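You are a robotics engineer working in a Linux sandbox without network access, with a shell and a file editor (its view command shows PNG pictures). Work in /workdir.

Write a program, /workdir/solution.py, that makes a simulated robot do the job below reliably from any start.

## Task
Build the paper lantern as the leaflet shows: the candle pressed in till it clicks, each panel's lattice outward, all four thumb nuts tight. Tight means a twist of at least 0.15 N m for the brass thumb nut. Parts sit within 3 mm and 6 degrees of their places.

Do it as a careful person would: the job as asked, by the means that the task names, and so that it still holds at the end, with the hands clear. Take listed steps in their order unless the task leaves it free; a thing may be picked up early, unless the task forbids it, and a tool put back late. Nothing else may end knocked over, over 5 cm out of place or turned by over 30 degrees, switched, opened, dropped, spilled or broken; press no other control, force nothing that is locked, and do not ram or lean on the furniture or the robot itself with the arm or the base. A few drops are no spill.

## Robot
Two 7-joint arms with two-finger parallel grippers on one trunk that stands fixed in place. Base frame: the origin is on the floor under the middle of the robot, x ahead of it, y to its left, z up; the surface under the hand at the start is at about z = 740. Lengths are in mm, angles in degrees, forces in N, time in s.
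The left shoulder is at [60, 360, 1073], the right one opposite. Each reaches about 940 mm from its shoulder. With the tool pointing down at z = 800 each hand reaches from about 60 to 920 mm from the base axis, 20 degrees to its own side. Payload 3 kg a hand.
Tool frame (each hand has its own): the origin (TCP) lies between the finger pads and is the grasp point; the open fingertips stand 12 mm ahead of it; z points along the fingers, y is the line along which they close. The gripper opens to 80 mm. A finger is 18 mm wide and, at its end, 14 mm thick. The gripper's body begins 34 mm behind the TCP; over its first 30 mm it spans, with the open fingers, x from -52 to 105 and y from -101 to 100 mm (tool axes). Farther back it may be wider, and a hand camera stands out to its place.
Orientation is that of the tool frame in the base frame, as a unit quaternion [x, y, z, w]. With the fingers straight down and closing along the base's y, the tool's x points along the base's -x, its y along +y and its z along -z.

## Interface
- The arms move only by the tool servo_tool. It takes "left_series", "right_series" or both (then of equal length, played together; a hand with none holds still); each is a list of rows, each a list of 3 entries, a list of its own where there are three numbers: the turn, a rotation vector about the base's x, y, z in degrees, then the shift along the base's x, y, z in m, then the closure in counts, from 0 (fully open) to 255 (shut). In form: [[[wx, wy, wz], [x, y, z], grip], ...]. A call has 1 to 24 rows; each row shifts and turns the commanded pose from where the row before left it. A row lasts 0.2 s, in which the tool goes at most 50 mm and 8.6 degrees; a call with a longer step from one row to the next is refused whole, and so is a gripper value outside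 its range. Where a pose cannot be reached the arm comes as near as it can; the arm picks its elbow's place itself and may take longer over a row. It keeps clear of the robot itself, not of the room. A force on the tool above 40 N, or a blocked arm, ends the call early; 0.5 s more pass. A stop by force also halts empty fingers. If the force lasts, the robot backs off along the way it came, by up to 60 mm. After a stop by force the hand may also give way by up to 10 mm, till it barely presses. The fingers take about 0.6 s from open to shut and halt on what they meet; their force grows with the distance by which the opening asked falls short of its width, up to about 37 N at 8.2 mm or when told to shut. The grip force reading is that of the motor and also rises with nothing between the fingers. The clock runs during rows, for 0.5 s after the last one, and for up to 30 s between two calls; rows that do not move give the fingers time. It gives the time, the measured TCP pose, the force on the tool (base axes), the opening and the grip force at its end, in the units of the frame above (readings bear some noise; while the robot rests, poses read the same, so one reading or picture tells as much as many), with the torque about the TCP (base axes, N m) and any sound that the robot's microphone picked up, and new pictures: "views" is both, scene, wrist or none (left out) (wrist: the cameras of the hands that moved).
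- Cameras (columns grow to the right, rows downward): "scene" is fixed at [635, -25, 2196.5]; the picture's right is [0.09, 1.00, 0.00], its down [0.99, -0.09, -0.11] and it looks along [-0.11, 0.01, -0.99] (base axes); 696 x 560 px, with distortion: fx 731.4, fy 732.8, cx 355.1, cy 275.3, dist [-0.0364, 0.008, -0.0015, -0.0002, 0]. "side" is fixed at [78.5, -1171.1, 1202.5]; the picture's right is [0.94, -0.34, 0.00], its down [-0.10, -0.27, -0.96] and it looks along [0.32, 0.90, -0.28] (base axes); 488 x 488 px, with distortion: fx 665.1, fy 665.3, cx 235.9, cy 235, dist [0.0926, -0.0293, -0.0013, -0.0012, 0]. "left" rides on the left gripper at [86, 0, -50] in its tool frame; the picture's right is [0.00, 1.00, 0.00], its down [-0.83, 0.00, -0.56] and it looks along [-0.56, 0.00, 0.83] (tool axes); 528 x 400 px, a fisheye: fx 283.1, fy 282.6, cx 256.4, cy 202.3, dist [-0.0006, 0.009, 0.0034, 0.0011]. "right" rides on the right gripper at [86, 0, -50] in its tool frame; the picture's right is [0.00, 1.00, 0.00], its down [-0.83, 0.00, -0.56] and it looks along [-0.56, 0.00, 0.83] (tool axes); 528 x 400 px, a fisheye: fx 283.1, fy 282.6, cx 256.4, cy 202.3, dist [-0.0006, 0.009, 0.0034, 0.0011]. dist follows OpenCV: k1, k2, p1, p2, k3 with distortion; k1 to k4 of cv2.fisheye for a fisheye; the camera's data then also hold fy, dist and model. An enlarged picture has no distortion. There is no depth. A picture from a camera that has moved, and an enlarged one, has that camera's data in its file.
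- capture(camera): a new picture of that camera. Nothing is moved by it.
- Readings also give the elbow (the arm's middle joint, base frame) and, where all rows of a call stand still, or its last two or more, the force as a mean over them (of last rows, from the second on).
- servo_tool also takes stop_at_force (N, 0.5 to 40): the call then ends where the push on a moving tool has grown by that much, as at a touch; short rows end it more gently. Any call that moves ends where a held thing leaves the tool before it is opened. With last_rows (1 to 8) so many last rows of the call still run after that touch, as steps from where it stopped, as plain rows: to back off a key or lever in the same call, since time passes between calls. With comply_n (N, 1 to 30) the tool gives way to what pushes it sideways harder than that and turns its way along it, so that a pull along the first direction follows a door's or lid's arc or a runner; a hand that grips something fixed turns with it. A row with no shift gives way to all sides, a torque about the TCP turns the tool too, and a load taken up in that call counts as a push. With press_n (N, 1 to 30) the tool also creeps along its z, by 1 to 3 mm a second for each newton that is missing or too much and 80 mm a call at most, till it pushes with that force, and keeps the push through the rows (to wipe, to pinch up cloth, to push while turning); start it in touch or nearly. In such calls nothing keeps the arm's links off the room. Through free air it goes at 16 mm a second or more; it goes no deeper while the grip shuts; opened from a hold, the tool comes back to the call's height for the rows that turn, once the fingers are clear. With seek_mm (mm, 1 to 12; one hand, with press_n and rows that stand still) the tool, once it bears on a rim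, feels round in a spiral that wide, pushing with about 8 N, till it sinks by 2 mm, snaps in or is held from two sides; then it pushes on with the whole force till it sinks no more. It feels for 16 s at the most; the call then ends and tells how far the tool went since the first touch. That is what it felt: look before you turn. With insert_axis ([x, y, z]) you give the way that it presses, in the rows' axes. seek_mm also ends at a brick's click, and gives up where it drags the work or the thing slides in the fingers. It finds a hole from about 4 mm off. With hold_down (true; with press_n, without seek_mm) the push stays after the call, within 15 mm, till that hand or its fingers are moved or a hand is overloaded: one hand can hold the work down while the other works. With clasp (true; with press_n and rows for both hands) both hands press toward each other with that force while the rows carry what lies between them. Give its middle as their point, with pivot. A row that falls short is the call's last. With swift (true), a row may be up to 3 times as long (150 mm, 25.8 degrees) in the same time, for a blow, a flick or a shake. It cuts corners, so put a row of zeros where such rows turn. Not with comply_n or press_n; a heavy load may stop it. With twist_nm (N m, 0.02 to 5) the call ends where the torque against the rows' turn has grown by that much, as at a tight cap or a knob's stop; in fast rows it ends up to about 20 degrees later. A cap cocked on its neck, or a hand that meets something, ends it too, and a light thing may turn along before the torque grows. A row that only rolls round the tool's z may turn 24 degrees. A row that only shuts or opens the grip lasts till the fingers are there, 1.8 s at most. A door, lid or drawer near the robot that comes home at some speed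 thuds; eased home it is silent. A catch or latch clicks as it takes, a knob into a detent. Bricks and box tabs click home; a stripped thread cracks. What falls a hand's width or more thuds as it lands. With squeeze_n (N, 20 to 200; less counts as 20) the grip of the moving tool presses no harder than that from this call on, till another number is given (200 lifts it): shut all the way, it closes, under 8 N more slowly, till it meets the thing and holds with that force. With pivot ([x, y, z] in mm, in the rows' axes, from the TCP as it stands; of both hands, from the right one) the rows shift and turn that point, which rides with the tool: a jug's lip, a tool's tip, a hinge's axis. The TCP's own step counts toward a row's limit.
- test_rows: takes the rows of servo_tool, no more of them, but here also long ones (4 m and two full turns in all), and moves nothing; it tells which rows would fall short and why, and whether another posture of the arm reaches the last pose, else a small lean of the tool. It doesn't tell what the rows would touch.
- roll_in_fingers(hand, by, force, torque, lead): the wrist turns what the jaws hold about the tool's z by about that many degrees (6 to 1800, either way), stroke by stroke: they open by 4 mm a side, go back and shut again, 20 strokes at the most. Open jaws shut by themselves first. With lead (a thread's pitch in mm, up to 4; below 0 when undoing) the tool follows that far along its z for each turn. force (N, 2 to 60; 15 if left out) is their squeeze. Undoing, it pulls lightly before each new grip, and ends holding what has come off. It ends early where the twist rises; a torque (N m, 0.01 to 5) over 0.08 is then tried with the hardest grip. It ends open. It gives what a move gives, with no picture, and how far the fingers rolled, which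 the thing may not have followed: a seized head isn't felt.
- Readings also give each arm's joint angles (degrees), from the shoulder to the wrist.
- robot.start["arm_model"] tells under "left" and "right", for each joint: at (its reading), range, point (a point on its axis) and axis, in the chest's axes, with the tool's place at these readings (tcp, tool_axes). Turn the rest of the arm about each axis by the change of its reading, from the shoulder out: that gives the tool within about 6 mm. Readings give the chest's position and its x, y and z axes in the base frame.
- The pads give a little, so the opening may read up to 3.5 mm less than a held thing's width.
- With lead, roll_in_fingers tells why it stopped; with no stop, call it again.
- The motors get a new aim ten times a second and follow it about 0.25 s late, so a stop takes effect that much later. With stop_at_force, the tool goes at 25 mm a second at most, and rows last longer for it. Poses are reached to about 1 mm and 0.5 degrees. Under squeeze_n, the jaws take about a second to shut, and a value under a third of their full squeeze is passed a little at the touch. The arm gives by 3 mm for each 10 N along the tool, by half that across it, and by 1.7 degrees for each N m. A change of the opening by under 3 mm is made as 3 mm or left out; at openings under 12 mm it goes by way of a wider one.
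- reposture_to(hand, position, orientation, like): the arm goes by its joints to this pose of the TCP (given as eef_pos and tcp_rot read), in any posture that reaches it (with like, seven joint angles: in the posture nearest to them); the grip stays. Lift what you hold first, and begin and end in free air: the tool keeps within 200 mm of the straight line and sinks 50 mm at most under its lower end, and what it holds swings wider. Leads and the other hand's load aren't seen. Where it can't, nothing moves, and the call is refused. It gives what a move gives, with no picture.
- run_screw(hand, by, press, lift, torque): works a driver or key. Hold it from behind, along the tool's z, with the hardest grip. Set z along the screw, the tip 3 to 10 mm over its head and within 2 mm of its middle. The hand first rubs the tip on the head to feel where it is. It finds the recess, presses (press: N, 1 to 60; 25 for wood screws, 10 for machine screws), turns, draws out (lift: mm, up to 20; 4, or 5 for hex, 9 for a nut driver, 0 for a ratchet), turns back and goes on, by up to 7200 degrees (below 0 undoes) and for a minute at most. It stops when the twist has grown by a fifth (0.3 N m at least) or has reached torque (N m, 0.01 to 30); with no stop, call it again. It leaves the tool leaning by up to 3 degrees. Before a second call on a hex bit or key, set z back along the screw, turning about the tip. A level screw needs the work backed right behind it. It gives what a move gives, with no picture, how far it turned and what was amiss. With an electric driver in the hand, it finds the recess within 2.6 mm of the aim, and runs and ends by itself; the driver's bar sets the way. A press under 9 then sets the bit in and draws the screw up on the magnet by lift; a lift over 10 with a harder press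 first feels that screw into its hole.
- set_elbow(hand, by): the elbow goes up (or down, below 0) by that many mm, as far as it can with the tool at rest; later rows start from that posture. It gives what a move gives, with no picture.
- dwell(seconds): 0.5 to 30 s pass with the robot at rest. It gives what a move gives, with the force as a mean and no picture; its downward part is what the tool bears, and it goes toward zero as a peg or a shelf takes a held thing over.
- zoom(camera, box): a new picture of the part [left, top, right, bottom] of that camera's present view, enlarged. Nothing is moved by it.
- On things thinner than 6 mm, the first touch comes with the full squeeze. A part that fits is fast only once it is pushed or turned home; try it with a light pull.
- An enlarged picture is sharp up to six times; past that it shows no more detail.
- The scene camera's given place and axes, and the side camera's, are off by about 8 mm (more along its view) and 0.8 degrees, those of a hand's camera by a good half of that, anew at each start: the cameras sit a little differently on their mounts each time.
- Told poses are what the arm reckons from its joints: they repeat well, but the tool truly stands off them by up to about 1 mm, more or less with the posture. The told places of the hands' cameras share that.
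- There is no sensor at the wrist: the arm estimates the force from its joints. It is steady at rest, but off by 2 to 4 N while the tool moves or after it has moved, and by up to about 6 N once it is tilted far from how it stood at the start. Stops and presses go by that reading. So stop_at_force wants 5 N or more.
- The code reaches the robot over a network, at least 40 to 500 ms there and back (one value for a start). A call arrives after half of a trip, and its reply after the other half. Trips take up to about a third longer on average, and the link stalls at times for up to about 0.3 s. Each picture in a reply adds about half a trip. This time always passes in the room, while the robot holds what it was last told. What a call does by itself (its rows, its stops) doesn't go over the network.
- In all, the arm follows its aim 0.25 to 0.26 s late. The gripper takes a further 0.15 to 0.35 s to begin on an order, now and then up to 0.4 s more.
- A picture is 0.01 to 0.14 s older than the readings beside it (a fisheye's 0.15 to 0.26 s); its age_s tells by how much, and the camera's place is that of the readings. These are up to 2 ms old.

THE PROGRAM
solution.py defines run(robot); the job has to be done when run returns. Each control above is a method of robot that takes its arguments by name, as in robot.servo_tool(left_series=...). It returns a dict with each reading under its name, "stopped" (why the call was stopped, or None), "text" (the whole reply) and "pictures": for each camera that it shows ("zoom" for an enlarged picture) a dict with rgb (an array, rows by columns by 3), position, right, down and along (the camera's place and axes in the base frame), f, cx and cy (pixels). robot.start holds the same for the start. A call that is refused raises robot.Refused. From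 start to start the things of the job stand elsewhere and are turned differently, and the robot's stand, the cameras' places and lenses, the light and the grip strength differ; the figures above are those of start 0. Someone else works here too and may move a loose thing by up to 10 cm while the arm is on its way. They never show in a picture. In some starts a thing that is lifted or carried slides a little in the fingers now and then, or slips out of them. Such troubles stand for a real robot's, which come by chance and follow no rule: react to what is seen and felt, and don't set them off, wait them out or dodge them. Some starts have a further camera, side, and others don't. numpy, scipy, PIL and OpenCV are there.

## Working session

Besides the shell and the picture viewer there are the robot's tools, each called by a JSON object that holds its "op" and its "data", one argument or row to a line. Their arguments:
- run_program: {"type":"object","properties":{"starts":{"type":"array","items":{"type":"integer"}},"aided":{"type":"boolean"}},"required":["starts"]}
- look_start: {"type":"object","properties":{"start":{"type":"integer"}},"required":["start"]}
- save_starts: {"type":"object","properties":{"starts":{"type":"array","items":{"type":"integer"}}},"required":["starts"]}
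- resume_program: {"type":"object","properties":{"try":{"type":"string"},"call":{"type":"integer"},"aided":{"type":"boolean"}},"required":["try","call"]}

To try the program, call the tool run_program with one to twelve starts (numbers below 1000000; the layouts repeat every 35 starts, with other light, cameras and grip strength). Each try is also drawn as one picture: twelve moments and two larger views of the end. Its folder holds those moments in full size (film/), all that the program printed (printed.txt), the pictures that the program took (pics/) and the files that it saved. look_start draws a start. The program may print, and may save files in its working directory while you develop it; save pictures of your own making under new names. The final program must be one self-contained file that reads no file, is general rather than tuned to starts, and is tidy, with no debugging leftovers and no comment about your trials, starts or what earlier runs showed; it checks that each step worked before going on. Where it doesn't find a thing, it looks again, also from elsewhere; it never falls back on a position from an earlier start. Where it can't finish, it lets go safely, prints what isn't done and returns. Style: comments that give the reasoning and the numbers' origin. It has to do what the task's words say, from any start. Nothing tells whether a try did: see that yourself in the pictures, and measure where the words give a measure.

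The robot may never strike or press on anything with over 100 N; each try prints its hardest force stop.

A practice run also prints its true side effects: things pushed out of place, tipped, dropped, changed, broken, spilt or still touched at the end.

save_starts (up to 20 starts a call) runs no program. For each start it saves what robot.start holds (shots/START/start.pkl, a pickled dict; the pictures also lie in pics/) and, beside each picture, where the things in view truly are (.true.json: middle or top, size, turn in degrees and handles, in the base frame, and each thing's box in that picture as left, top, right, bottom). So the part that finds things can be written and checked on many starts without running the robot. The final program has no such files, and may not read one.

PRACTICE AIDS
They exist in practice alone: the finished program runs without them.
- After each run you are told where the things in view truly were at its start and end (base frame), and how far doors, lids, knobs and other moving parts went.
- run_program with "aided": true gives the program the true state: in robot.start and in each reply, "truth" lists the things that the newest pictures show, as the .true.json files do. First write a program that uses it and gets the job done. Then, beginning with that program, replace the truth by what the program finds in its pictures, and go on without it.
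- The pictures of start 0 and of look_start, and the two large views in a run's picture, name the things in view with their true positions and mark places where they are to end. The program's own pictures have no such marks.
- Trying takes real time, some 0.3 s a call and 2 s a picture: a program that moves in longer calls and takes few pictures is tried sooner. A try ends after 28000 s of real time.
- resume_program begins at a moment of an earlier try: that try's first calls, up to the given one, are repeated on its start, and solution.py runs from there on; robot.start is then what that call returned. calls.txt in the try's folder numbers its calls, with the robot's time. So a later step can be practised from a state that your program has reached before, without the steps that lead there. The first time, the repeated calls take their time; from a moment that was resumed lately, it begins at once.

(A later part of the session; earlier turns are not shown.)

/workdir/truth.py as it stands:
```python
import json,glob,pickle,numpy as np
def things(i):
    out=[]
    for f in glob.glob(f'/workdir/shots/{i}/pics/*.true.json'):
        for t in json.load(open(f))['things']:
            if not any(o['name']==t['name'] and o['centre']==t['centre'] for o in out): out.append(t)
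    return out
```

```bash
cd /workdir; cat src/g_*.py
```

```text
# ---------------------------------------------------------------------------------------------
# Taking a part and setting it down
# ---------------------------------------------------------------------------------------------

# Over its grip, where the hand stops to measure a part.
HOVER = {"base": 150, "candle": 70, "post": 60, "panel": 60, "frame": 120, "nut": 70}
# How a part may lie in the fingers other than planned, along and about the tool's axes.
IN_HAND = {"base": (1.5, 0.5, 1, 1, 1, 3), "candle": (2, 0.4, 2, 0.5, 3, 0.5), "post": (2, 0.4, 1.5, 0.3, 2, 0.3),
           "panel": (0.7, 0.7, 0.3, 0.4, 0.5, 0.1), "frame": (1, 1, 1, 1, 1, 1), "nut": (1.5, 0.5, 1.5, 0, 0, 0)}
# With no more than this left to go, a part is in and may be let go.
NEARLY_HOME = {"candle": 6, "post": 7, "panel": 20, "frame": 5, "nut": 9}
# Where a part is tried when it doesn't go in at the measured place.
NUDGES = [(0, 0), (0, 0), (1, 0), (-1, 0), (0, 1), (0, -1)]


class NoWay(Setback):
    """No grip takes a part from where it is to where it belongs."""


class Lost(Setback):
    """A part has left the fingers."""


class GiveUp(Exception):
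    """The job cannot be finished."""


class Fitter(Bench):
    def __init__(self, robot):
        super().__init__(robot)
        self.work_spot = None
        self.grip = self.origin = None   # of the part that was taken last

    def plan(self, things, choices, seats):
        """The best arm, thing, grip and seat. seats: gives the seats for an arm and a thing."""
        plans = []
        for thing in things:
            obstacles = self.obstacles(thing)
            for arm in self.arms:
                if np.linalg.norm(thing.pose[:2, 3] - arm.shoulder[:2]) < 950:
                    plans += [(*plan, arm, thing) for plan in plans_for(arm, thing, choices, seats(arm, thing), obstacles)]
        for _, grip, seat, arm, thing in sorted(plans, key=lambda plan: plan[0])[:12]:
            start, end, kind = thing.pose @ grip.place, seat.pose @ grip.place, thing.kind
            lifted, lined_up = raised(start, self.lift(thing)), raised(end, seat.heights(kind)[0])
            coming = route(arm, arm.aim, arm.pulled_in(raised(start, HOVER[kind])), grip.opening, self.obstacles())
            going = route(arm, lifted, lined_up, grip.width, self.obstacles(thing), thing, grip.place)
            if coming and going and self.use(arm).would_follow([*coming, start, *going, end]):
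                return arm, thing, grip, seat
        raise NoWay(f"no grip takes the {things[0].kind} to its place")

    def lift(self, thing):
        """How far a part has to rise to be free of what it stands in."""
        return LINE_UP[thing.kind][0] if thing.sits_in(self.base) else 25

    def inspect(self, arm, thing):
        """Measures a part from where the hand is; tells whether it is there."""
        view = arm.zoom(thing.corners(), 14)
        if not self.measure([view], thing):
            return False
        if thing.kind == "post":
            turn = groove_turn([view], thing, self.things)
            if turn is None:
                turn = self.look_over(arm, thing, groove_turn, [(turn, 1000, 86) for turn in (0, -90, 80)])
            thing.turn_round(turn)
        return True

    def look_over(self, arm, thing, judge, lookouts):
        """Looks at a part from one place after another till the views tell which way round it is."""
        views = []
        for lookout in lookouts:
            self.go(arm, arm.lookout(thing.middle(), *lookout))
            views.append(arm.zoom(thing.corners(), 14))
            if not self.measure(views[-1:], thing):
                self.find_again(arm, thing)
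                views = []
            turn = judge(views, thing, self.things)
            if turn is not None:
                return turn
        raise Setback(f"the views don't tell which way round the {thing.kind} is")

    def take(self, things, choices, seats):
        """Picks one of the things up; gives the arm, the thing and its seat."""
        measured = None
        for _ in range(6):
            arm, thing, grip, seat = self.plan(things, choices, seats)
            kind, planned = thing.kind, thing.pose
            arm.open_to(grip.opening)
            hover = arm.pulled_in(raised(planned @ grip.place, HOVER[kind]))
            if np.linalg.norm(hover[:3, 3] - arm.aim[:3, 3]) > 10 or np.abs(turn_between(hover, arm.aim)).max() > 8:
                self.go(arm, hover)
            elif measured is thing:
                break
            if not self.inspect(arm, thing):
                self.find_again(arm, thing)
                if kind == "candle":
                    raise Setback("the candle has been moved")
                continue
            measured = thing
            if distance(planned, thing.pose) < 2 and np.abs(turn_between(planned, thing.pose)).max() < 5:
                break
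        else:
            raise Setback(f"the {kind} doesn't stay where it is seen")
        self.grasp(arm, thing, grip)
        return arm, thing, seat

    def grasp(self, arm, thing, grip):
        # A part in a slot is approached and drawn along its own lean, or it would drag its stand.
        kind, target = thing.kind, thing.pose @ grip.place
        axis = thing.pose[:3, 2] if thing.holder else np.array([0.0, 0.0, 1.0])
        arm.steer_to(pose(*22 * axis) @ target, tolerance=0.7)
        if arm.move(pose(*target[:3, 3] - arm.hand.pose[:3, 3]) @ arm.aim, 5, stop_at_force=8):
            raise Setback(f"the fingers met something on their way to the {kind}")
        arm.open_to(0, squeeze_n=25 if kind == "candle" else 200)   # wax is spared the full grip
        if abs(arm.opening - grip.width) > 3.5:
            arm.open_to(grip.opening)
            raise Setback(f"the fingers closed to {arm.opening} mm, not on the {kind}")
        height = self.lift(thing)
        self.grip, self.origin = grip, Seat(thing.home if thing.holder else thing.place, thing.holder)
        # The pads centre the part between them and square it; along them it stays as it stood.
        offset = apply(inverse(target), arm.hand.pose[:3, 3]) * [1, 0, 1]
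        thing.holder, thing.place = arm.hand, pose(*-offset) @ inverse(grip.place)
        gripped_at = arm.aim
        arm.travel(line(gripped_at, pose(*height * axis) @ gripped_at, 8))
        if kind != "panel" and not self.gauge_load(arm, thing):
            arm.move(gripped_at, 5, stop_at_force=6)
            self.release(arm, thing, self.origin)
            raise Setback(f"the {kind} did not lie in the fingers as it should")

    def aimed(self, seat):
        """The seat, shifted and turned with the posts around it, which have play in their sockets."""
        tops = np.array([apply(post.place, (0, 0, POST_LENGTH))[:2] for post in self.posts_at(seat)])
        if not len(tops):
            return seat.pose
        places = PITCH * np.sign(tops)
        a, b = places - places.mean(0), tops - tops.mean(0)
        turn = np.degrees(np.arctan2((a[:, 0] * b[:, 1] - a[:, 1] * b[:, 0]).sum(), (a * b).sum()))
        return self.base.pose @ pose(*(tops - places).mean(0)) @ turned(seat.place, turn)

    def posts_at(self, seat):
        return [post for post in self.of_kind("post")
                if post.holder is seat.holder is self.base and distance(post.pose, seat.pose) < 95]

    def line_up(self, arm, thing, seat):
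        """Measures the held part and its seat in the same picture, so that the camera's errors
        cancel; tells for each of the two whether it is seen. A panel has been gauged before."""
        kind, holder, posts = thing.kind, seat.holder, self.posts_at(seat)
        if kind == "panel" and posts:
            sight = np.concatenate([apply(post.pose, [(14 * i, 14 * j, z) for i, j in CORNERS for z in (100, STUD_TOP)])
                                    for post in posts])
        else:
            sight = np.r_[thing.corners(), apply(seat.pose, [(28 * i, 28 * j, 0) for i, j in CORNERS])]
        view = arm.zoom(sight)
        before = [(part, part.place) for part in (thing, holder, *posts)]
        for part in (holder, *posts):
            part.settle()
        unknowns = [(holder, (2, 2, 0.4, 0, 0, 1))] + [(post, PLAY["post"]) for post in posts]
        if kind != "panel":
            unknowns.append((thing, IN_HAND[kind], arm.hand.pose))
        parts = [thing, *self.group(holder)]
        shares = dict(zip(parts, fit([view], unknowns, self.things, 4, parts)))
        held, there = shares[thing] > SEEN, max(shares[part] for part in posts or [holder]) > SEEN
        holder.settle()
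        if not (held and there):
            for part, place in before:
                part.place = place
        return held, there

    def gauge_load(self, arm, thing):
        """Measures how a part lies in the fingers, where it may have slid; tells whether it is seen."""
        views = [arm.zoom(thing.corners())]
        if thing.kind == "panel":   # what counts is its lower edge, which is seen end on
            end = 54 * np.sign(apply(inverse(thing.pose), views[0].camera[:3, 3])[0])
            views.append(arm.zoom(apply(thing.pose, [(end, -6, 0), (end, 6, 0), (end, 0, 60), (1.1 * end, 0, 0)])))
        start, best = thing.place, (SEEN, None)
        for slack in (1, 4):
            freedom = np.multiply(IN_HAND[thing.kind], (slack, 1, slack, 1, slack, 1))
            share = fit(views, [(thing, freedom, arm.hand.pose)], self.things, 3 * slack)[0]
            if share > best[0]:
                best = share + 0.05, thing.place
            thing.place = start
            if share > 0.85:
                break
        thing.place = start if best[1] is None else best[1]
        return best[1] is not None

    def show_to_camera(self, arm, thing, seat):
        """A dark panel shows well against the bare table only, so it is gauged there on its way."""
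        over, obstacles = raised(seat.pose @ inverse(thing.place), 185), self.obstacles(thing)
        seen = apply(thing.place, [(x, y, z) for x in (-60, 60) for y in (-12, 12) for z in (0, 40, 80)])
        seen = seen[seen[:, 0] > seen[:, 0].mean()]   # the camera's end of it

        def merit(T):
            clear = arm.reaches(T) and min(room(arm, T, arm.opening, obstacles),
                                           load_room(thing, T @ thing.place, obstacles)) > 15
            return self.backdrop(T, seen, self.table, self.others(thing)) + 2 * clear - (distance(T, over) + distance(T, arm.aim)) / 4000

        self.go(arm, max((pose(x, y) @ over for x in range(-180, 181, 60) for y in range(-180, 181, 60)), key=merit))
        if not self.gauge_load(arm, thing):
            raise Setback("the panel is not seen in the fingers")

    def lower(self, arm, thing, seat, nudge):
        """One go at setting the held part into its seat; tells whether it is in."""
        kind, heights = thing.kind, seat.heights(thing.kind)
        if kind == "panel":
            self.show_to_camera(arm, thing, seat)
        target = seat.pose @ inverse(thing.place)
        self.go(arm, raised(target, heights[0]))
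        for height in heights:
            if height != heights[0] and arm.sink_to(raised(target, height), 6) > 3:
                break
            if seat.holder is not None:
                held, there = self.line_up(arm, thing, seat)
                if not (held and there):
                    arm.travel(line(arm.aim, raised(arm.aim, heights[0] - height), 8))
                    if not there:
                        self.find_again(arm, seat.holder)
                    elif kind != "panel" and not self.gauge_load(arm, thing):
                        raise Setback(f"the {kind} is not seen in the fingers")
                    return False
            target = self.aimed(seat) @ pose(*nudge) @ inverse(thing.place)
            arm.steer_to(raised(target, height), thing.place[:3, 3], 0.35 if seat.holder else 3)
        else:
            left = arm.sink_to(raised(target, -5), 6) - 5
            if seat.in_lantern and kind != "nut" and 4 < left < heights[-1] - 9:   # it has entered, but rubs
                left = arm.sink_to(raised(target, -5), 10) - 5
            if arm.reply["stopped"] and left < (NEARLY_HOME[kind] if seat.in_lantern else 6) and self.holds(arm):
                return True
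        self.check_hold(arm)
        arm.travel(line(arm.aim, raised(arm.aim, target[2, 3] + heights[0] - arm.hand.pose[2, 3]), 8))
        return False

    def holds(self, arm):
        return arm.opening > self.grip.width - 3.5 and "left the tool" not in (arm.reply["stopped"] or "")

    def check_hold(self, arm):
        thing = self.load(arm)
        if thing is not None and not self.holds(arm):
            raise Lost(f"the {thing.kind} has slipped from the fingers")

    def look_for_dropped(self, arm, thing):
        """A part that has slipped from the fingers may be back in its stand, or on the table."""
        T = thing.pose
        thing.hand_to(None)
        arm.open_to(self.grip.opening)
        self.rise_clear(arm)
        self.use(arm)
        views = []
        near = self.field & (np.linalg.norm(GRID - T[:2, 3], axis=-1) < 200)
        for turn in (0, -70, 70):
            self.go(arm, arm.lookout(T[:3, 3], turn, 1080))
            views.append(arm.look())
            thing.holder, thing.place, thing.home = self.origin.holder, self.origin.place, self.origin.place
            if self.measure(views, thing, 8, SEEN + 0.1):
                return
            thing.holder = None
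            if self.origin.holder is None and self.spot(views, thing, near):
                return
        self.things.remove(thing)
        raise GiveUp(f"the {thing.kind} that was dropped is not to be seen")

    def put(self, arm, thing, seat):
        """Sets the held part into its seat, or else back where it came from."""
        for goal in (seat, self.origin):
            for nudge in NUDGES:
                try:
                    done = self.lower(arm, thing, goal, nudge)
                except Lost:
                    raise
                except Setback as setback:
                    self.check_hold(arm)
                    print("Setback:", setback)
                    self.rise_clear(arm)
                    continue
                if done and goal is seat:
                    return
                if done:
                    self.release(arm, thing, goal)
                    raise Setback(f"the {thing.kind} doesn't go into its place")
        raise GiveUp(f"the {thing.kind} goes neither into its place nor back")

    def release(self, arm, thing, seat):
        thing.holder, thing.place, thing.home = seat.holder, seat.place, seat.place
        arm.open_to(self.grip.opening)
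        self.rise(arm, HOVER[thing.kind])

    def rise_clear(self, arm):
        """Straight up, till the hand and what it holds are over everything."""
        load = self.load(arm)
        lowest = arm.aim[2, 3] - 35 if load is None else load.corners()[:, 2].min()
        if lowest < CLEAR_HEIGHT - 5:
            self.rise(arm, CLEAR_HEIGHT - lowest)

    def rise(self, arm, height):
        arm.travel([arm.pulled_in(T) for T in line(arm.aim, raised(arm.aim, height), 15)])

    def carry(self, things, choices, seats):
        arm, thing, seat = self.take(things, choices, seats)
        self.put(arm, thing, seat)
        self.release(arm, thing, seat)
        return arm, thing, seat

    # ---- Making room

    def clearance(self, without):
        """From each cell to the table's edge or to the nearest clutter, low thing and tall thing."""
        gaps = {True: [], False: []}
        for thing in self.others(without):
            gaps[bool(thing.corners()[:, 2].max() > TABLE + 50)].append(self.gap_to(thing))
        far = [np.full(GRID.shape[:2], 999.0)]
        return (ndimage.distance_transform_edt(self.table) * CELL,
                np.min(gaps[False] + far, 0), np.min(gaps[True] + far, 0))

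    def free_seats(self, arm, thing):
        """Places on the table, clear of the work spot, from which the part can be taken for fitting."""
        edge, low, tall = self.clearance(thing)
        reach = np.linalg.norm(GRID - arm.shoulder[:2], axis=-1)
        fine = ((edge > 70) & (low > 70) & (tall > 110) & (reach > 380) & (reach < 640)
                & (np.linalg.norm(GRID - self.work_spot[:2, 3], axis=-1) > 240))
        costs = np.where(fine, np.linalg.norm(GRID - thing.pose[:2, 3], axis=-1) / 300 + 60 / (1 + low), np.inf)
        obstacles, seats = self.obstacles(thing), []
        while len(seats) < 6 and costs.min() < np.inf:
            cell = np.unravel_index(costs.argmin(), costs.shape)
            spot = pose(*GRID[cell], TABLE)
            if thing.kind == "candle":
                places = [spot @ pose(yaw=arm.heading(spot) + turn) @ LYING for turn in (-90, 0, 90, 180)]
            else:
                places = [spot @ pose(yaw=yaw_of(thing.pose) + arm.heading(spot) - arm.heading(thing.pose))]
            seats += [Seat(place, cost=costs[cell]) for place in places
                      if any(column_room(arm, place @ grip.place, grip.opening, obstacles) > 5
                             for grip in GRIPS[thing.kind][::3])]
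            costs[np.linalg.norm(GRID - GRID[cell], axis=-1) < 70] = np.inf
        return seats

    def move_aside(self, things):
        """What is out of easy reach is fetched with the arm all but straight."""
        try:
            for longest in (EASY_STRETCH, FULL_STRETCH):
                for arm in self.arms:
                    arm.longest = longest
                try:
                    return self.carry(things, ANY_GRIPS[things[0].kind], self.free_seats)
                except NoWay:
                    if longest == FULL_STRETCH:
                        raise
        finally:
            for arm in self.arms:
                arm.longest = EASY_STRETCH

    def choose_work_spot(self, stuck):
        """Where both arms reach all corners of the lantern with upright tools and the hands have
        room beside the stands, near the base and with few small parts in the way. stuck: those
        that can't be moved yet."""
        gaps = [ndimage.distance_transform_edt(self.table) * CELL - 115, GRID[..., 0] - 420]
        gaps += [650 - np.linalg.norm(GRID - arm.shoulder[:2], axis=-1) for arm in self.arms]
        gaps += [self.gap_to(thing) - 170 for thing in self.things if thing.kind in ("post stand", "panel stand", "frame")]
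        merit = np.minimum(np.min(gaps, 0), 10) - np.linalg.norm(GRID - self.base.pose[:2, 3], axis=-1) / 50
        for thing in self.of_kind("nut") + self.of_kind("candle"):
            gap = self.gap_to(thing)
            merit -= (gap < 120) * (1000 if thing in stuck else 8) + (gap < 170) * 8
        spot = pose(*GRID[np.unravel_index(merit.argmax(), merit.shape)], TABLE)
        # The last joint lacks a sixth of a full turn. With the base square to the arm that brings
        # the panels, that gap falls between two sides of the lantern.
        heading = self.nearest_arm(self.of_kind("panel stand")[0].pose).heading(spot)
        yaw = yaw_of(self.base.pose)
        return spot @ pose(yaw=yaw + (heading - yaw + 45) % 90 - 45)
```

```bash
cd /workdir; cat src/h_*.py; cat devlayer.py sv.py t_sv.py ed.py build.py
```

```text
# ---------------------------------------------------------------------------------------------
# The leaflet's steps
# ---------------------------------------------------------------------------------------------

CANDLE_SEAT = 32.5   # the cup's floor, over the table
FRAME_SEAT = BASE_TOP + POST_LENGTH
NUT_SEAT = FRAME_SEAT + FRAME_THICKNESS
TIGHT = 0.25         # N m; the task asks for 0.15, and the pads slip from about 0.3 on


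class Lantern(Fitter):
    def __init__(self, robot):
        super().__init__(robot)
        self.fitted = []
        self.panels_sorted = False

    def loose(self, kind):
        return [thing for thing in self.of_kind(kind) if thing not in self.fitted]

    def vacant(self, kind, places):
        """Seats at those of these places on the base where no such part is fitted yet."""
        seats = [Seat(place, self.base) for place in places]
        taken = [thing.pose for thing in self.fitted if thing.kind == kind]
        return lambda arm, thing: [seat for seat in seats if all(distance(seat.pose, T) > 30 for T in taken)]

    def fit_part(self, kind, places):
        """Takes a loose part to a vacant place; one that is out of reach for that is moved first."""
        try:
            arm, thing, seat = self.take(self.loose(kind), GRIPS[kind], self.vacant(kind, places))
        except NoWay:
            if kind not in ANY_GRIPS:
                raise
            self.move_aside(self.loose(kind))
            return None, None, None
        self.put(arm, thing, seat)
        return arm, thing, seat

    def confirm(self, arm, thing, seat):
        """The picture has to show the part in its seat, well within the task's 3 mm and 6 degrees."""
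        if not self.inspect(arm, thing):
            raise Setback(f"the {thing.kind} is not seen in its place")
        if distance(thing.pose, seat.pose) > 2.5 or np.linalg.norm(turn_between(thing.pose, seat.pose)) > 5:
            raise Setback(f"the {thing.kind} is not in its place")
        self.fitted.append(thing)

    def clear_work_spot(self, kinds, radius):
        """Moves such parts away that lie this near to it; gives one that can't be moved, if any."""
        for thing in self.things:
            if thing.kind in kinds and distance(thing.pose, self.work_spot) < radius + 20 * (thing.kind == "candle"):
                try:
                    self.move_aside([thing])
                except NoWay:
                    return thing
        return None

    def place_base(self):
        """The base is carried to where there is room to build on it."""
        stuck = []
        while not stuck or stuck[-1] is not None:
            self.work_spot = self.choose_work_spot(stuck)
            stuck.append(self.clear_work_spot(("nut", "candle"), 125))
            if stuck[-1] in stuck[:-1]:
                raise Setback("there is no room for the lantern")
        arm, *_ = self.carry([self.base], GRIPS["base"], lambda arm, thing: [Seat(self.work_spot)])
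        if not self.inspect(arm, self.base):
            self.find_again(arm, self.base)
        for arm in sorted(self.arms, key=lambda other: other is not arm):
            self.calibrate(self.use(arm))
        self.fitted.append(self.base)
        self.clear_work_spot(("nut",), 175)   # beside the finished lantern the hand would have no room

    def fit_candle(self):
        candle, = self.of_kind("candle")
        if candle.holder is None:
            arm = self.use(self.nearest_arm(candle.pose))
            # From right over its middle both ends are in sight; far away, the camera gets there
            # with the hand turned round.
            turns = (0, -90, 80) if distance(candle.pose, pose(*arm.shoulder)) < 700 else (-180, -140, -195)
            turn = self.look_over(arm, candle, wick_turn, [(turn, 985, 0) for turn in turns])
            candle.pose = candle.pose @ pose(z=CANDLE_LENGTH / 2, roll=turn) @ pose(z=-CANDLE_LENGTH / 2)
            arm, _, seat = self.fit_part("candle", [pose(z=CANDLE_SEAT, yaw=yaw) for yaw in ALL_ROUND])
            if arm is None:
                return
            self.release(arm, candle, seat)
        self.press_candle(self.use(self.nearest_arm(candle.pose)), candle)

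    def press_candle(self, arm, candle):
        """With the fingertips, which stay apart for the wick, harder each time till it clicks."""
        arm.open_to(10)
        self.go(arm, arm.lookout(candle.middle(), 0, TABLE + CANDLE_SEAT + CANDLE_LENGTH + 50))
        if not self.inspect(arm, candle):
            self.find_again(arm, self.base)
            raise Setback("the candle is not seen in its cup")
        top = apply(candle.pose, (0, 0, CANDLE_LENGTH))
        touch = tool(*top[:2], top[2] + 12, tool_yaw(arm.aim))
        arm.steer_to(raised(touch, 10), tolerance=1)
        for force in (12, 20, 28, 36):
            arm.sink_to(raised(touch, -16), force)
            if arm.reply.get("heard"):
                self.fitted.append(candle)
                break
        self.rise(arm, 50)
        if candle not in self.fitted:
            raise Setback("the candle did not click")

    def fit_post(self):
        places = [pose(PITCH * i, PITCH * j, BASE_TOP, np.degrees(np.arctan2(-j, -i)) - 45) for i, j in CORNERS]
        arm, post, seat = self.fit_part("post", places)
        self.release(arm, post, seat)
        self.confirm(arm, post, seat)

    def sort_out_panels(self):
        """Sees which face of each panel bears the lattice, from before the stand."""
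        panels = self.of_kind("panel")
        arm = self.use(self.nearest_arm(panels[0].holder.pose))
        self.go(arm, arm.lookout(panels[0].holder.middle(), 0, 1050, 240))
        view = arm.zoom(np.concatenate([panel.corners() for panel in panels]))
        seen = self.measure([view], panels[0].holder)
        for panel in panels:
            turn = lattice_turn([view], panel, self.things) if seen else None
            if turn is None:
                turn = self.look_over(arm, panel, lattice_turn, [(turn, 1020, 200) for turn in (-50, 50, -100)])
            panel.turn_round(turn)
        self.panels_sorted = True

    def fit_panel(self):
        if not self.panels_sorted:
            self.sort_out_panels()
        arm, panel, seat = self.fit_part("panel", [pose(yaw=90 * k) @ pose(0, -PITCH, BASE_TOP) for k in range(4)])
        self.release(arm, panel, seat)
        self.confirm(arm, panel, seat)

    def fit_frame(self):
        arm, frame, seat = self.fit_part("frame", [pose(z=FRAME_SEAT, yaw=90 * k) for k in range(4)])
        if arm:
            self.release(arm, frame, seat)
            self.confirm(arm, frame, seat)

    def fit_nut(self):
        if not self.loose("nut"):
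            self.add(Thing("nut", pose(z=TABLE)))
        places = [pose(PITCH * i, PITCH * j, NUT_SEAT, yaw) for i, j in CORNERS for yaw in (0, 120, 240)]
        arm, nut, seat = self.fit_part("nut", places)
        if arm is None:
            return
        nut.holder, nut.place, nut.home = seat.holder, seat.place, seat.place
        try:
            self.tighten(arm, seat)
        finally:
            self.release(arm, nut, seat)
        self.confirm(arm, nut, seat)

    def tighten(self, arm, seat):
        """The nut stands some seven turns over the frame. The first two catch the thread; the
        fingers then go down to where it will end. Rolling doesn't feel a nut that is tight
        already, so the twist is measured whenever it may be."""
        low = (seat.pose @ self.grip.place)[2, 3] + 1
        for turns in range(2, 16, 2):
            stopped = arm.roll(720, TIGHT)
            if "nothing" in stopped:
                raise Setback("the nut has left its stud")
            if arm.hand.pose[2, 3] > low + 1.5:
                arm.sink_to(pose(z=low), 6)
            if (stopped or turns >= 8) and self.twist(arm) > (0.1 if "torque" in stopped else 0.15):
                return
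        raise Setback("the nut doesn't get tight")

    def twist(self, arm):
        """Turns the nut on in small steps with the hardest grip; gives the twist that it bears.
        The pads creep, so it is read right after each step; the first only takes up the play."""
        at_rest, readings = arm.mean_torque(), []
        arm.open_to(0, squeeze_n=200)
        for _ in range(9):
            arm.follow([turned(arm.aim, -4)])
            readings.append(arm.torque[2])
        arm.open_to(self.grip.opening)
        return np.mean(readings[1:]) - at_rest

    def build(self):
        self.attempt(self.survey, lambda: self.surveyed, 3)
        for kind, count, step in (("base", 1, self.place_base), ("candle", 1, self.fit_candle),
                                  ("post", 4, self.fit_post), ("panel", 4, self.fit_panel),
                                  ("frame", 1, self.fit_frame), ("nut", 4, self.fit_nut)):
            self.attempt(step, lambda: self.count(kind) == count, 2 * count + 4)

    def count(self, kind):
        return sum(thing.kind == kind for thing in self.fitted)

    def attempt(self, step, done, tries):
        for _ in range(tries):
            try:
                step()
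            except (Setback, self.robot.Refused) as setback:
                print("Setback:", setback)
                for arm in self.arms:
                    if self.load(arm) and not self.holds(arm):
                        self.look_for_dropped(arm, self.load(arm))
                    elif self.load(arm):
                        raise GiveUp("still holding")
                    self.rise_clear(arm)
                if any(thing.holder is self.base for thing in self.loose("nut")):
                    raise GiveUp("a nut is not confirmed")
            if done():
                return
        raise GiveUp("a step failed again and again")

    def leave(self):
        """Sets down what is still held, and takes the hands away."""
        for arm in self.arms:
            try:
                self.rise_clear(arm)
                self.park(arm)
            except (Setback, self.robot.Refused) as setback:
                print("Setback:", setback)

    def report(self):
        missing = [f"{count - self.count(kind)} of {count} {kind}" for kind, count in
                   (("candle", 1), ("post", 4), ("panel", 4), ("frame", 1), ("nut", 4)) if self.count(kind) < count]
        print("Not fitted: " + ", ".join(missing) if missing else "The lantern is built.")


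def run(robot):
    lantern = Lantern(robot)
    try:
        lantern.build()
    except (GiveUp, Setback, robot.Refused) as reason:
        print("Giving up:", reason)
    lantern.leave()
    lantern.report()
import time,traceback,functools,pickle,warnings
warnings.simplefilter('ignore')
np.set_printoptions(precision=2,suppress=True,linewidth=250)
LOG=open('log.txt','w',buffering=1); ST=dict(calls=0,t=0,depth=0,n=0,job=None)
def log(*a): print(f"{ST['calls']:4d} {ST['t']:6.0f}"+'  '*ST['depth'],*a,file=LOG)
def pp(T):
    e=Rotation.from_matrix(T[:3,:3]).as_euler('ZYX',degrees=True)
    return '(%.1f %.1f %.1f|%.1f %.1f %.1f)'%(*T[:3,3],*e)
def sh(x):
    if isinstance(x,Seat): return 'seat'+pp(x.pose)
    if isinstance(x,Thing): return x.kind+pp(x.pose)
    if isinstance(x,Arm): return x.name
    if isinstance(x,Grip): return f'grip{pp(x.place)}c{x.cost:.1f}'
    if isinstance(x,np.ndarray): return pp(x) if x.shape==(4,4) else (str(x) if x.size<17 else '')
    if isinstance(x,tuple): return ' '.join(sh(y) for y in x)
    if isinstance(x,(float,np.floating)): return f'{x:.2f}'
    if isinstance(x,(int,str,bool,np.bool_,np.integer)) or x is None: return str(x)
    return ''
def draw(view,things):
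    im=np.clip(view.rgb,0,255).astype(np.uint8)[:,:,::-1].copy()
    for t in things:
        if not len(t.edge_points): continue
        T=t.pose; P=apply(T,t.edge_points); G=t.edge_tangents@T[:3,:3].T
        e=find_edges(view,P,G,things,0.8)
        if e is None: continue
        for (u,v),w in zip(view.project(P[e[0]]),e[4]): cv2.circle(im,(int(round(u)),int(round(v))),0 if view.lens.focal[0]<500 else 1,(255,255,0) if w>0 else (255,0,255),-1)
    return im
def traced(f,name,enter=False):
    @functools.wraps(f)
    def g(*a,**k):
        if enter: log('>',name,*[sh(x) for x in a]); ST['depth']+=1
        try: r=f(*a,**k)
        except Setback as e:
            if not getattr(e,'told',0): log('!!',name,e); e.told=1
            raise
        finally:
            if enter: ST['depth']-=1
        if not enter or r is not None: log(name,*[sh(x) for x in a if not enter],'=>',sh(r))
        return r
    return g
for c,names in ((Bench,'survey view_fingertips calibrate find_again find_anywhere'),(Fitter,'grasp put lower release move_aside look_over look_for_dropped'),(Lantern,'place_base fit_candle press_candle fit_post fit_panel fit_frame fit_nut tighten')):
    for n in names.split():
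        if hasattr(c,n): setattr(c,n,traced(getattr(c,n),n,True))
for c,names in ((Fitter,'plan line_up gauge_load choose_work_spot'),(Arm,'sink_to'),(Lantern,'confirm twist')):
    for n in names.split(): setattr(c,n,traced(getattr(c,n),n))
for n in 'groove_turn wick_turn lattice_turn'.split(): globals()[n]=traced(globals()[n],n)
_search=search
def search(views,group,others,where):
    r=_search(views,group,others,where); log('search',sh(group[0]),f'{r:.2f}'); return r
_fit=fit
def fit(views,unknowns,things,span,parts=None):
    before=[u[0].pose for u in unknowns]; r=_fit(views,unknowns,things,span,parts)
    P=parts or [u[0] for u in unknowns]; tag=''
    if r[0]<.7 and r.max()<.9 or r[0]<.55 and P[0].kind!='panel' or ST.get('all'):
        tag=f"f{ST['calls']}_{ST['n']}"; ST['n']+=1; cv2.imwrite(tag+'.jpg',draw(views[-1],list({id(t):t for t in [*P,*things]}.values())))
    log('fit',len(views),' '.join(f'{p.kind}:{s:.2f}' for p,s in zip(P,r) if s>0 or p is P[0]),'|',' '.join(u[0].kind+pp(inverse(b)@u[0].pose) for u,b in list(zip(unknowns,before))[:4]),tag)
    return r
_steer=Arm.steer_to
def steer_to(s,target,point=(0,0,0),tolerance=0.35):
    c=ST['calls']; _steer(s,target,point,tolerance); log('steer',ST['calls']-c,'miss',apply(target,point)-apply(s.hand.pose,point),'lag',s.aim[:3,3]-s.hand.pose[:3,3],'q7',s.reply[s.name+'_joint angles'][6],round(s.wrist_turn(s.aim)),'stretch',round(s.stretch(s.aim)))
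Arm.steer_to=steer_to
class Spy:
    def __init__(s,r): s._r=r; s.start=r.start; s.Refused=r.Refused
    def __getattr__(s,n):
        f=getattr(s._r,n)
        def g(**k):
            r=f(**k); ST['calls']+=1; ST['t']=r.get('time_s',ST['t'])
            if n=='test_rows':
                if any('fall short' in key for key in r): log('test_rows',r['text'][:300].replace('\n',' '))
            elif n=='roll_in_fingers': h=k['hand']; log('roll',r['stopped'],r.get('fingers rolled'),r.get('strokes'),r[h+'_eef_pos'],'F',r[h+'_ft_force'],'T',r[h+'_ft_torque'],r.get('heard'))
            elif (r.get('stopped') and 'stop_at_force' not in k) or r.get('heard'): log('STOP',r.get('stopped'),'heard',r.get('heard'))
            elif r.get('stopped'): h='left' if 'left_series' in k else 'right'; log('touch',r['stopped'][:18],'' if 'changed by as much' in r['stopped'] else r['stopped'],'F',r[h+'_ft_force'],'T',r[h+'_ft_torque'],'o',r[h+'_opening'])
            if 0: h='left' if 'left_series' in k else 'right'; log('shut',r[h+'_opening'],r[h+'_finger_force'])
            return r
        return g
_init=Lantern.__init__
def init(s,r): _init(s,r); ST['job']=s
Lantern.__init__=init
_run=run
def run(robot):
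    t=time.time()
    try: _run(Spy(robot))
    except Exception: log(traceback.format_exc()); print(traceback.format_exc()[-600:])
    for th in ST['job'].things: log('end',sh(th))
    for a in ST['job'].arms: log('mount',pp(inverse(MOUNT)@a.mount.pose))
    print(f"real {time.time()-t:.0f}s cpu {time.process_time():.0f}s sim {ST['t']:.0f}s calls {ST['calls']}")

_lfd=Fitter.look_for_dropped
def lfd(s,arm,thing):
    dump(s,f"state{ST['calls']}.pkl"); return _lfd(s,arm,thing)
Fitter.look_for_dropped=lfd
def dump(s,f):
    D=dict(things=[(t.kind,t.place,t.home,s.things.index(t.holder) if t.holder in s.things else (None if t.holder is None else [a.name for a in s.arms if a.hand is t.holder][0]),t in s.fitted) for t in s.things],
      arms=[(a.mount.pose,a.balance,a.aim,a.closure,vars(a.lens)) for a in s.arms],clutter=s.clutter.astype(np.float32),table=s.table,field=s.field,work=s.work_spot,sorted=s.panels_sorted,
      grip=s.grip and (s.grip.place,s.grip.width),origin=s.origin and (s.origin.place,s.things.index(s.origin.holder) if s.origin.holder else None))
    pickle.dump(D,open(f,'wb'))
_attempt=Lantern.attempt
def attempt(s,step,done,tries):
    def st():
        if s.surveyed: dump(s,f"step{ST['calls']}.pkl")
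        step()
    return _attempt(s,st,done,tries)
Lantern.attempt=attempt
_open=Arm.open_to
def open_to(s,w,**k):
    _open(s,w,**k)
    if w==0: log('shut',s.opening,s.reply[s.name+'_finger_force'])
Arm.open_to=open_to
# offline survey replay helper
from tw import *
import tw,sys,os,re,time
np.set_printoptions(precision=2,suppress=True,linewidth=220)
def pp(T): return '(%.1f %.1f %.1f|%.2f %.2f %.2f)'%(*T[:3,3],*Rotation.from_matrix(T[:3,:3]).as_euler('xyz',degrees=True))
def replay(run,cls=None):
    i=int(run.split('start')[1]); fs=[f for f in sorted(glob.glob(f'runs/{run}/pics/*.png'),key=lambda f:int(f.split('/')[-1].split('_')[0])) if '/000_' not in f][:16]
    if run.startswith('027'): fs[4],fs[5]=fs[5],fs[4]; fs[10],fs[11]=fs[11],fs[10]
    class R: start=pickle.load(open(f'shots/{i%35}/start.pkl','rb'))
    b=(cls or Bench)(R); b.out=[]; b.go=lambda *a:None; b.find_again=lambda a,t: b.out.append('AGAIN '+t.kind)
    def nowhere(t): raise Setback('no '+t.kind)
    b.find_anywhere=nowhere
    for a in b.arms:
        a.look=lambda a=a: a.view(loadpic(fs.pop(0))); a.zoom=lambda *x,a=a: a.view(loadpic(fs.pop(0))); a.open_to=lambda w,a=a: setattr(a,'opening',w+.1)
    return b
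def load_state(f,cls=None,robot=None):
    D=pickle.load(open(f,'rb'))
    class R: start=pickle.load(open('shots/0/start.pkl','rb'))
    b=(cls or Lantern)(robot or R); T=[]
    for k,p,h,ho,fi in D['things']:
        t=Thing(k,p); t.home=h; T.append(t)
    for t,(k,p,h,ho,fi) in zip(T,D['things']):
        t.holder=None if ho is None else (T[ho] if isinstance(ho,int) else [a.hand for a in b.arms if a.name==ho][0])
        if fi: b.fitted.append(t)
    b.things=T; b.base=b.of_kind('base')[0]
    for a,(m,bal,aim,cl,lens) in zip(b.arms,D['arms']):
        a.mount.pose=m; a.balance=bal; a.aim=aim; a.hand.pose=aim; a.closure=cl; a.opening=80*(1-cl/255); a.lens=Lens.__new__(Lens); vars(a.lens).update(lens)
    b.clutter,b.table,b.field,b.work_spot,b.panels_sorted=D['clutter'].astype(float),D['table'],D['field'],D['work'],D['sorted']; b.calibrated=b.surveyed=True
    return b
from sv import *
for run in sys.argv[1:]:
    b=replay(run); OUT=b.out; t=time.time(); i=int(run.split('start')[1])
    if not hasattr(tw,'_f'): tw._f,tw._s=tw.fit,tw.search
    def fit2(views,unk,things,span,parts=None):
        r=tw._f(views,unk,things,span,parts); OUT.append(f"{r[0]:.2f}"); return r
    def s2(v,g,o,w):
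        r=tw._s(v,g,o,w); OUT.append(f"[{g[0].kind[:7]} {r:.2f}]"); return r
    tw.fit,tw.search=fit2,s2
    try: b.survey()
    except (Setback,IndexError) as e: OUT.append('FAIL '+str(e))
    W=tworld(i%35); err=[]
    for t_ in b.things:
        if t_.holder is None: err.append(f"{t_.kind[:6]} {min(np.linalg.norm((t_.middle()-w.middle())[:2]) for w in W if w.kind==t_.kind):.1f}")
    print(run,*[pp(a.mount.pose@inverse(MOUNT)) for a in b.arms],f'{time.time()-t:.0f}s\n  ',*OUT,'\n  ',*err,flush=True)
def sub(f,a,b,n=1):
    import glob
    f=glob.glob(f'/workdir/src/{f}*.py')[0] if len(f)==1 else f
    s=open(f).read(); assert s.count(a)>=1,(f,a); assert n==0 or s.count(a)==1,('twice',f,a); open(f,'w').write(s.replace(a,b))
def cut(f,start,end,new):
    "replace from start up to (not incl.) end"
    import glob
    f=glob.glob(f'/workdir/src/{f}*.py')[0] if len(f)==1 else f
    s=open(f).read(); assert s.count(start)==1,(f,start,s.count(start)); i=s.index(start); j=len(s) if end is None else s.index(end,i+1)
    open(f,'w').write(s[:i]+new+s[j:])
import sys
from dev import source
s=source()
if len(sys.argv)>1: s+='\n\n'+open('devlayer.py').read()
if len(sys.argv)>2: s+='\n\n'+open(sys.argv[2]).read()
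open('solution.py','w').write(s)
```

```bash
cd /workdir; cat tw.py t_plan.py t_d2.py x_survey.py dev.py; ls runs | tail -20; ls runs/029_start10; ls start0/pics
```

```text
from dev import *
exec(source())
from truth import things as _things
def tworld(i):
    W=[]; T=_things(i); 
    for t in T:
        x,y,z=t['centre']; n=t['name']; a=t['yaw']
        if n=='lantern base': W.append(Thing('base',pose(x,y,740,a)))
        if n=='lantern top frame': W.append(Thing('frame',pose(x,y,740,a)))
        if n=='brass thumb nut': W.append(Thing('nut',pose(x,y,740,a)))
        if n=='lantern post': W.append(Thing('post',pose(x,y,768,a)))
        if n=='paper panel': W.append(Thing('panel',pose(x,y,748,a)))
        if n=='candle': W.append(Thing('candle',pose(x,y,758,a+180)@pose(pitch=90)@pose(z=-27.5)))
    for k,n,m in (('post stand','lantern post',0),('panel stand','paper panel',0)):
        P=[t for t in T if t['name']==n]; c=np.mean([t['centre'] for t in P],0)
        W.append(Thing(k,pose(c[0],c[1],740,P[0]['yaw'])))
    return W
def draw(view,things,scale=1):
    im=np.clip(view.rgb,0,255).astype(np.uint8)[:,:,::-1].copy()
    if scale!=1: im=cv2.resize(im,None,fx=scale,fy=scale,interpolation=cv2.INTER_CUBIC)
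    for t in things:
        T=t.pose; P=apply(T,np.concatenate([s.edge_points for s in t.solids])); G=np.concatenate([s.edge_tangents for s in t.solids])@T[:3,:3].T
        e=find_edges(view,P,G,things,0.8)
        if e is None: continue
        uv=(view.project(P[e[0]])+.5)*scale-.5
        for (u,v),w in zip(uv,e[4]): cv2.circle(im,(int(round(u)),int(round(v))),0 if scale*view.lens.focal[0]<700 else 1,(255,255,0) if w>0 else (255,0,255),-1)
    return im
def mkgroup(kind):
    t=Thing(kind,pose(600,0,740)); g=[t]
    if kind=='post stand': g+=[Thing('post',pose(30*i,30*j,28),t) for i,j in CORNERS]
    if kind=='panel stand': g+=[Thing('panel',pose(0,y,8),t) for y in(-60,-20,20,60)]
    if kind=='candle': t.pose=pose(600,0,758,pitch=90)
    return g
# offline planner test: motion and vision stubbed
from tw import *
import time,sys
class FakeRobot:
    def __init__(s,i): s.start=pickle.load(open(f'shots/{i}/start.pkl','rb'))
    def test_rows(s,**k): return {}
    class Refused(Exception): pass
class Fake(Lantern):
    def survey(s):
        W=tworld(s.i); s.things=W; s.base=s.of_kind('base')[0]
        for k in('post','panel'):
            for t in s.of_kind(k): t.hand_to(s.of_kind(k+' stand')[0])
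        s.table=(GRID[...,0]>s.edge)&(np.abs(GRID[...,1])<720)
        for a in s.arms: a.aim=tool(400,560*a.side,1120)
        s.surveyed=True
    def go(s,arm,goal):
        load=s.load(arm); grip=None if load is None else inverse(load.place)
        way=route(arm,arm.aim,goal,arm.opening,s.obstacles(arm.hand),load,grip)
        if way is None: raise Setback('no way')
        arm.aim=goal; arm.hand.pose=goal; s.top=max(T[2,3] for T in way)
    def take(s,things,choices,seats):
        arm,thing,s.grip,seat=s.plan(things,choices,seats); grip=s.grip.place
        arm.opening=s.grip.opening; arm.closure=int(255*(1-arm.opening/80))
        s.go(arm,arm.pulled_in(raised(thing.pose@grip,HOVER[thing.kind])))
        T=thing.pose@grip; ob=s.obstacles(thing); E=seat.pose@grip
        s.log+=f' {arm.name[0]}:{thing.kind}{"" if seat.holder else "*"}'+(f'/{tilt_of(pose(pitch=180)@T):.0f}' if T[2,2]>-.999 else '')
        if s.grip.width==55: s.log+='ends'
        r=min(column_room(arm,T,arm.opening,ob),column_room(arm,E,arm.opening,ob))
        if r<2.9 and thing.kind not in('base',): s.log+=f'(r{r:.1f})'
        arm.hand.pose=T; h=s.lift(thing); thing.hand_to(arm.hand); arm.aim=arm.hand.pose=raised(T,h); arm.opening=s.grip.width; arm.closure=255
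        return arm,thing,seat
    def put(s,arm,thing,seat):
        if thing.kind=='panel': s.show_to_camera(arm,thing,seat)
        s.go(arm,raised(seat.pose@inverse(thing.place),seat.heights(thing.kind)[0])); arm.aim=arm.hand.pose=seat.pose@inverse(thing.place)
        if thing.kind=='base': s.log+=f'[{seat.pose[0,3]:.0f},{seat.pose[1,3]:.0f},top{s.top:.0f}]'
    def gauge_load(s,*a): return True
    def release(s,arm,thing,seat):
        thing.hand_to(seat.holder); thing.pose=seat.pose; arm.opening=s.grip.opening; arm.aim=arm.hand.pose=arm.pulled_in(raised(arm.aim,HOVER[thing.kind]))
    def inspect(s,*a): return True
    def calibrate(s,arm): pass
    def look_over(s,arm,thing,judge,lookouts): s.go(arm,arm.lookout(thing.middle(),*lookouts[0])); return 0
    def press_candle(s,arm,c): s.fitted.append(c)
    def sort_out_panels(s): s.panels_sorted=True
    def rise_clear(s,arm): raise GiveUp('stop')
    def fit_nut(s):
        places = [pose(PITCH * i, PITCH * j, NUT_SEAT, yaw) for i, j in CORNERS for yaw in (0, 120, 240)]
        arm,nut,seat=s.fit_part('nut',places)
        if arm: s.release(arm,nut,seat); s.fitted.append(nut)
for i in map(int,sys.argv[2:] if __name__=="__main__" else []):
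    f=Fake(FakeRobot(i)); f.i=i; f.log=''; f.edge=int(sys.argv[1]); t=time.time()
    try: f.build()
    except (Setback,GiveUp) as e: f.log+=' FAIL'
    print(i,f.log.replace('r:','').replace('l:panel','P').replace('post','p').replace('nut','n'),f'{time.time()-t:.0f}s',flush=True)
import sys; sys.argv=sys.argv[:1]+['330']+sys.argv[1:]
I=list(map(int,sys.argv[2:])); sys.argv=sys.argv[:2]
exec(open('t_plan.py').read())
np.set_printoptions(precision=0,suppress=True,linewidth=200)
for i in I:
    f=Fake(FakeRobot(i)); f.i=i; f.log=''; f.edge=330
    try: f.build()
    except (Setback,GiveUp) as e: pass
    kind='candle' if f.loose('candle') else 'nut'
    for t in f.loose(kind):
        print(i,kind,t.middle(),'yaw',round(yaw_of(t.pose@inverse(LYING))),[ (o.kind,o.pose[:2,3],round(yaw_of(o.pose))) for o in f.things if 'stand' in o.kind or o.kind=='base'])
        a=f.nearest_arm(t.pose); ob=f.obstacles(t); print(' dist',np.linalg.norm(t.middle()[:2]-a.shoulder[:2]),'head',a.heading(t.pose))
        R=[(a.stretch(t.pose@g.place),a.wrist_turn(t.pose@g.place),room(a,t.pose@g.place,g.opening,ob),g.width) for g in ANY_GRIPS[kind]]
        print(' by stretch',[np.array(r) for r in sorted(R)[:8]])
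        print(' with room',[np.array(r) for r in sorted(R) if r[2]>0][:8])
def _b(s): s.survey()
Lantern.build=_b
import glob,json,pickle,sys,cv2,numpy as np
def source(parts='abcdefgh'):
    return '\n\n'.join(open(f).read().rstrip('\n')+'\n' for f in sorted(glob.glob('/workdir/src/*.py')) if f.split('/')[-1][0] in parts)
def loadpic(f):
    f=f[:-4] if f.endswith('.png') else f
    p=json.load(open(f+'.json')); p={k:(np.array(v) if isinstance(v,list) else v) for k,v in p.items()}
    p['rgb']=cv2.imread(f+'.png')[:,:,::-1].copy(); return p
025_start3
026_start0
027_start1
027_start2
027_start3
027_start4
027_start5
027_start7
028_start1
028_start7
029_start10
029_start11
029_start12
029_start13
029_start14
029_start15
029_start17
029_start18
029_start3
029_start9
calls.txt
f110_0.jpg
f445_1.jpg
film
film.png
log.txt
pics
printed.txt
solution.py
step126.pkl
step147.pkl
step172.pkl
step192.pkl
step215.pkl
step269.pkl
step308.pkl
step344.pkl
step38.pkl
step430.pkl
step441.pkl
step474.pkl
step519.pkl
step560.pkl
step601.pkl
step93.pkl
000_left.json
000_left.png
000_right.json
000_right.png
000_scene.json
000_scene.png
000_side.json
000_side.png
```

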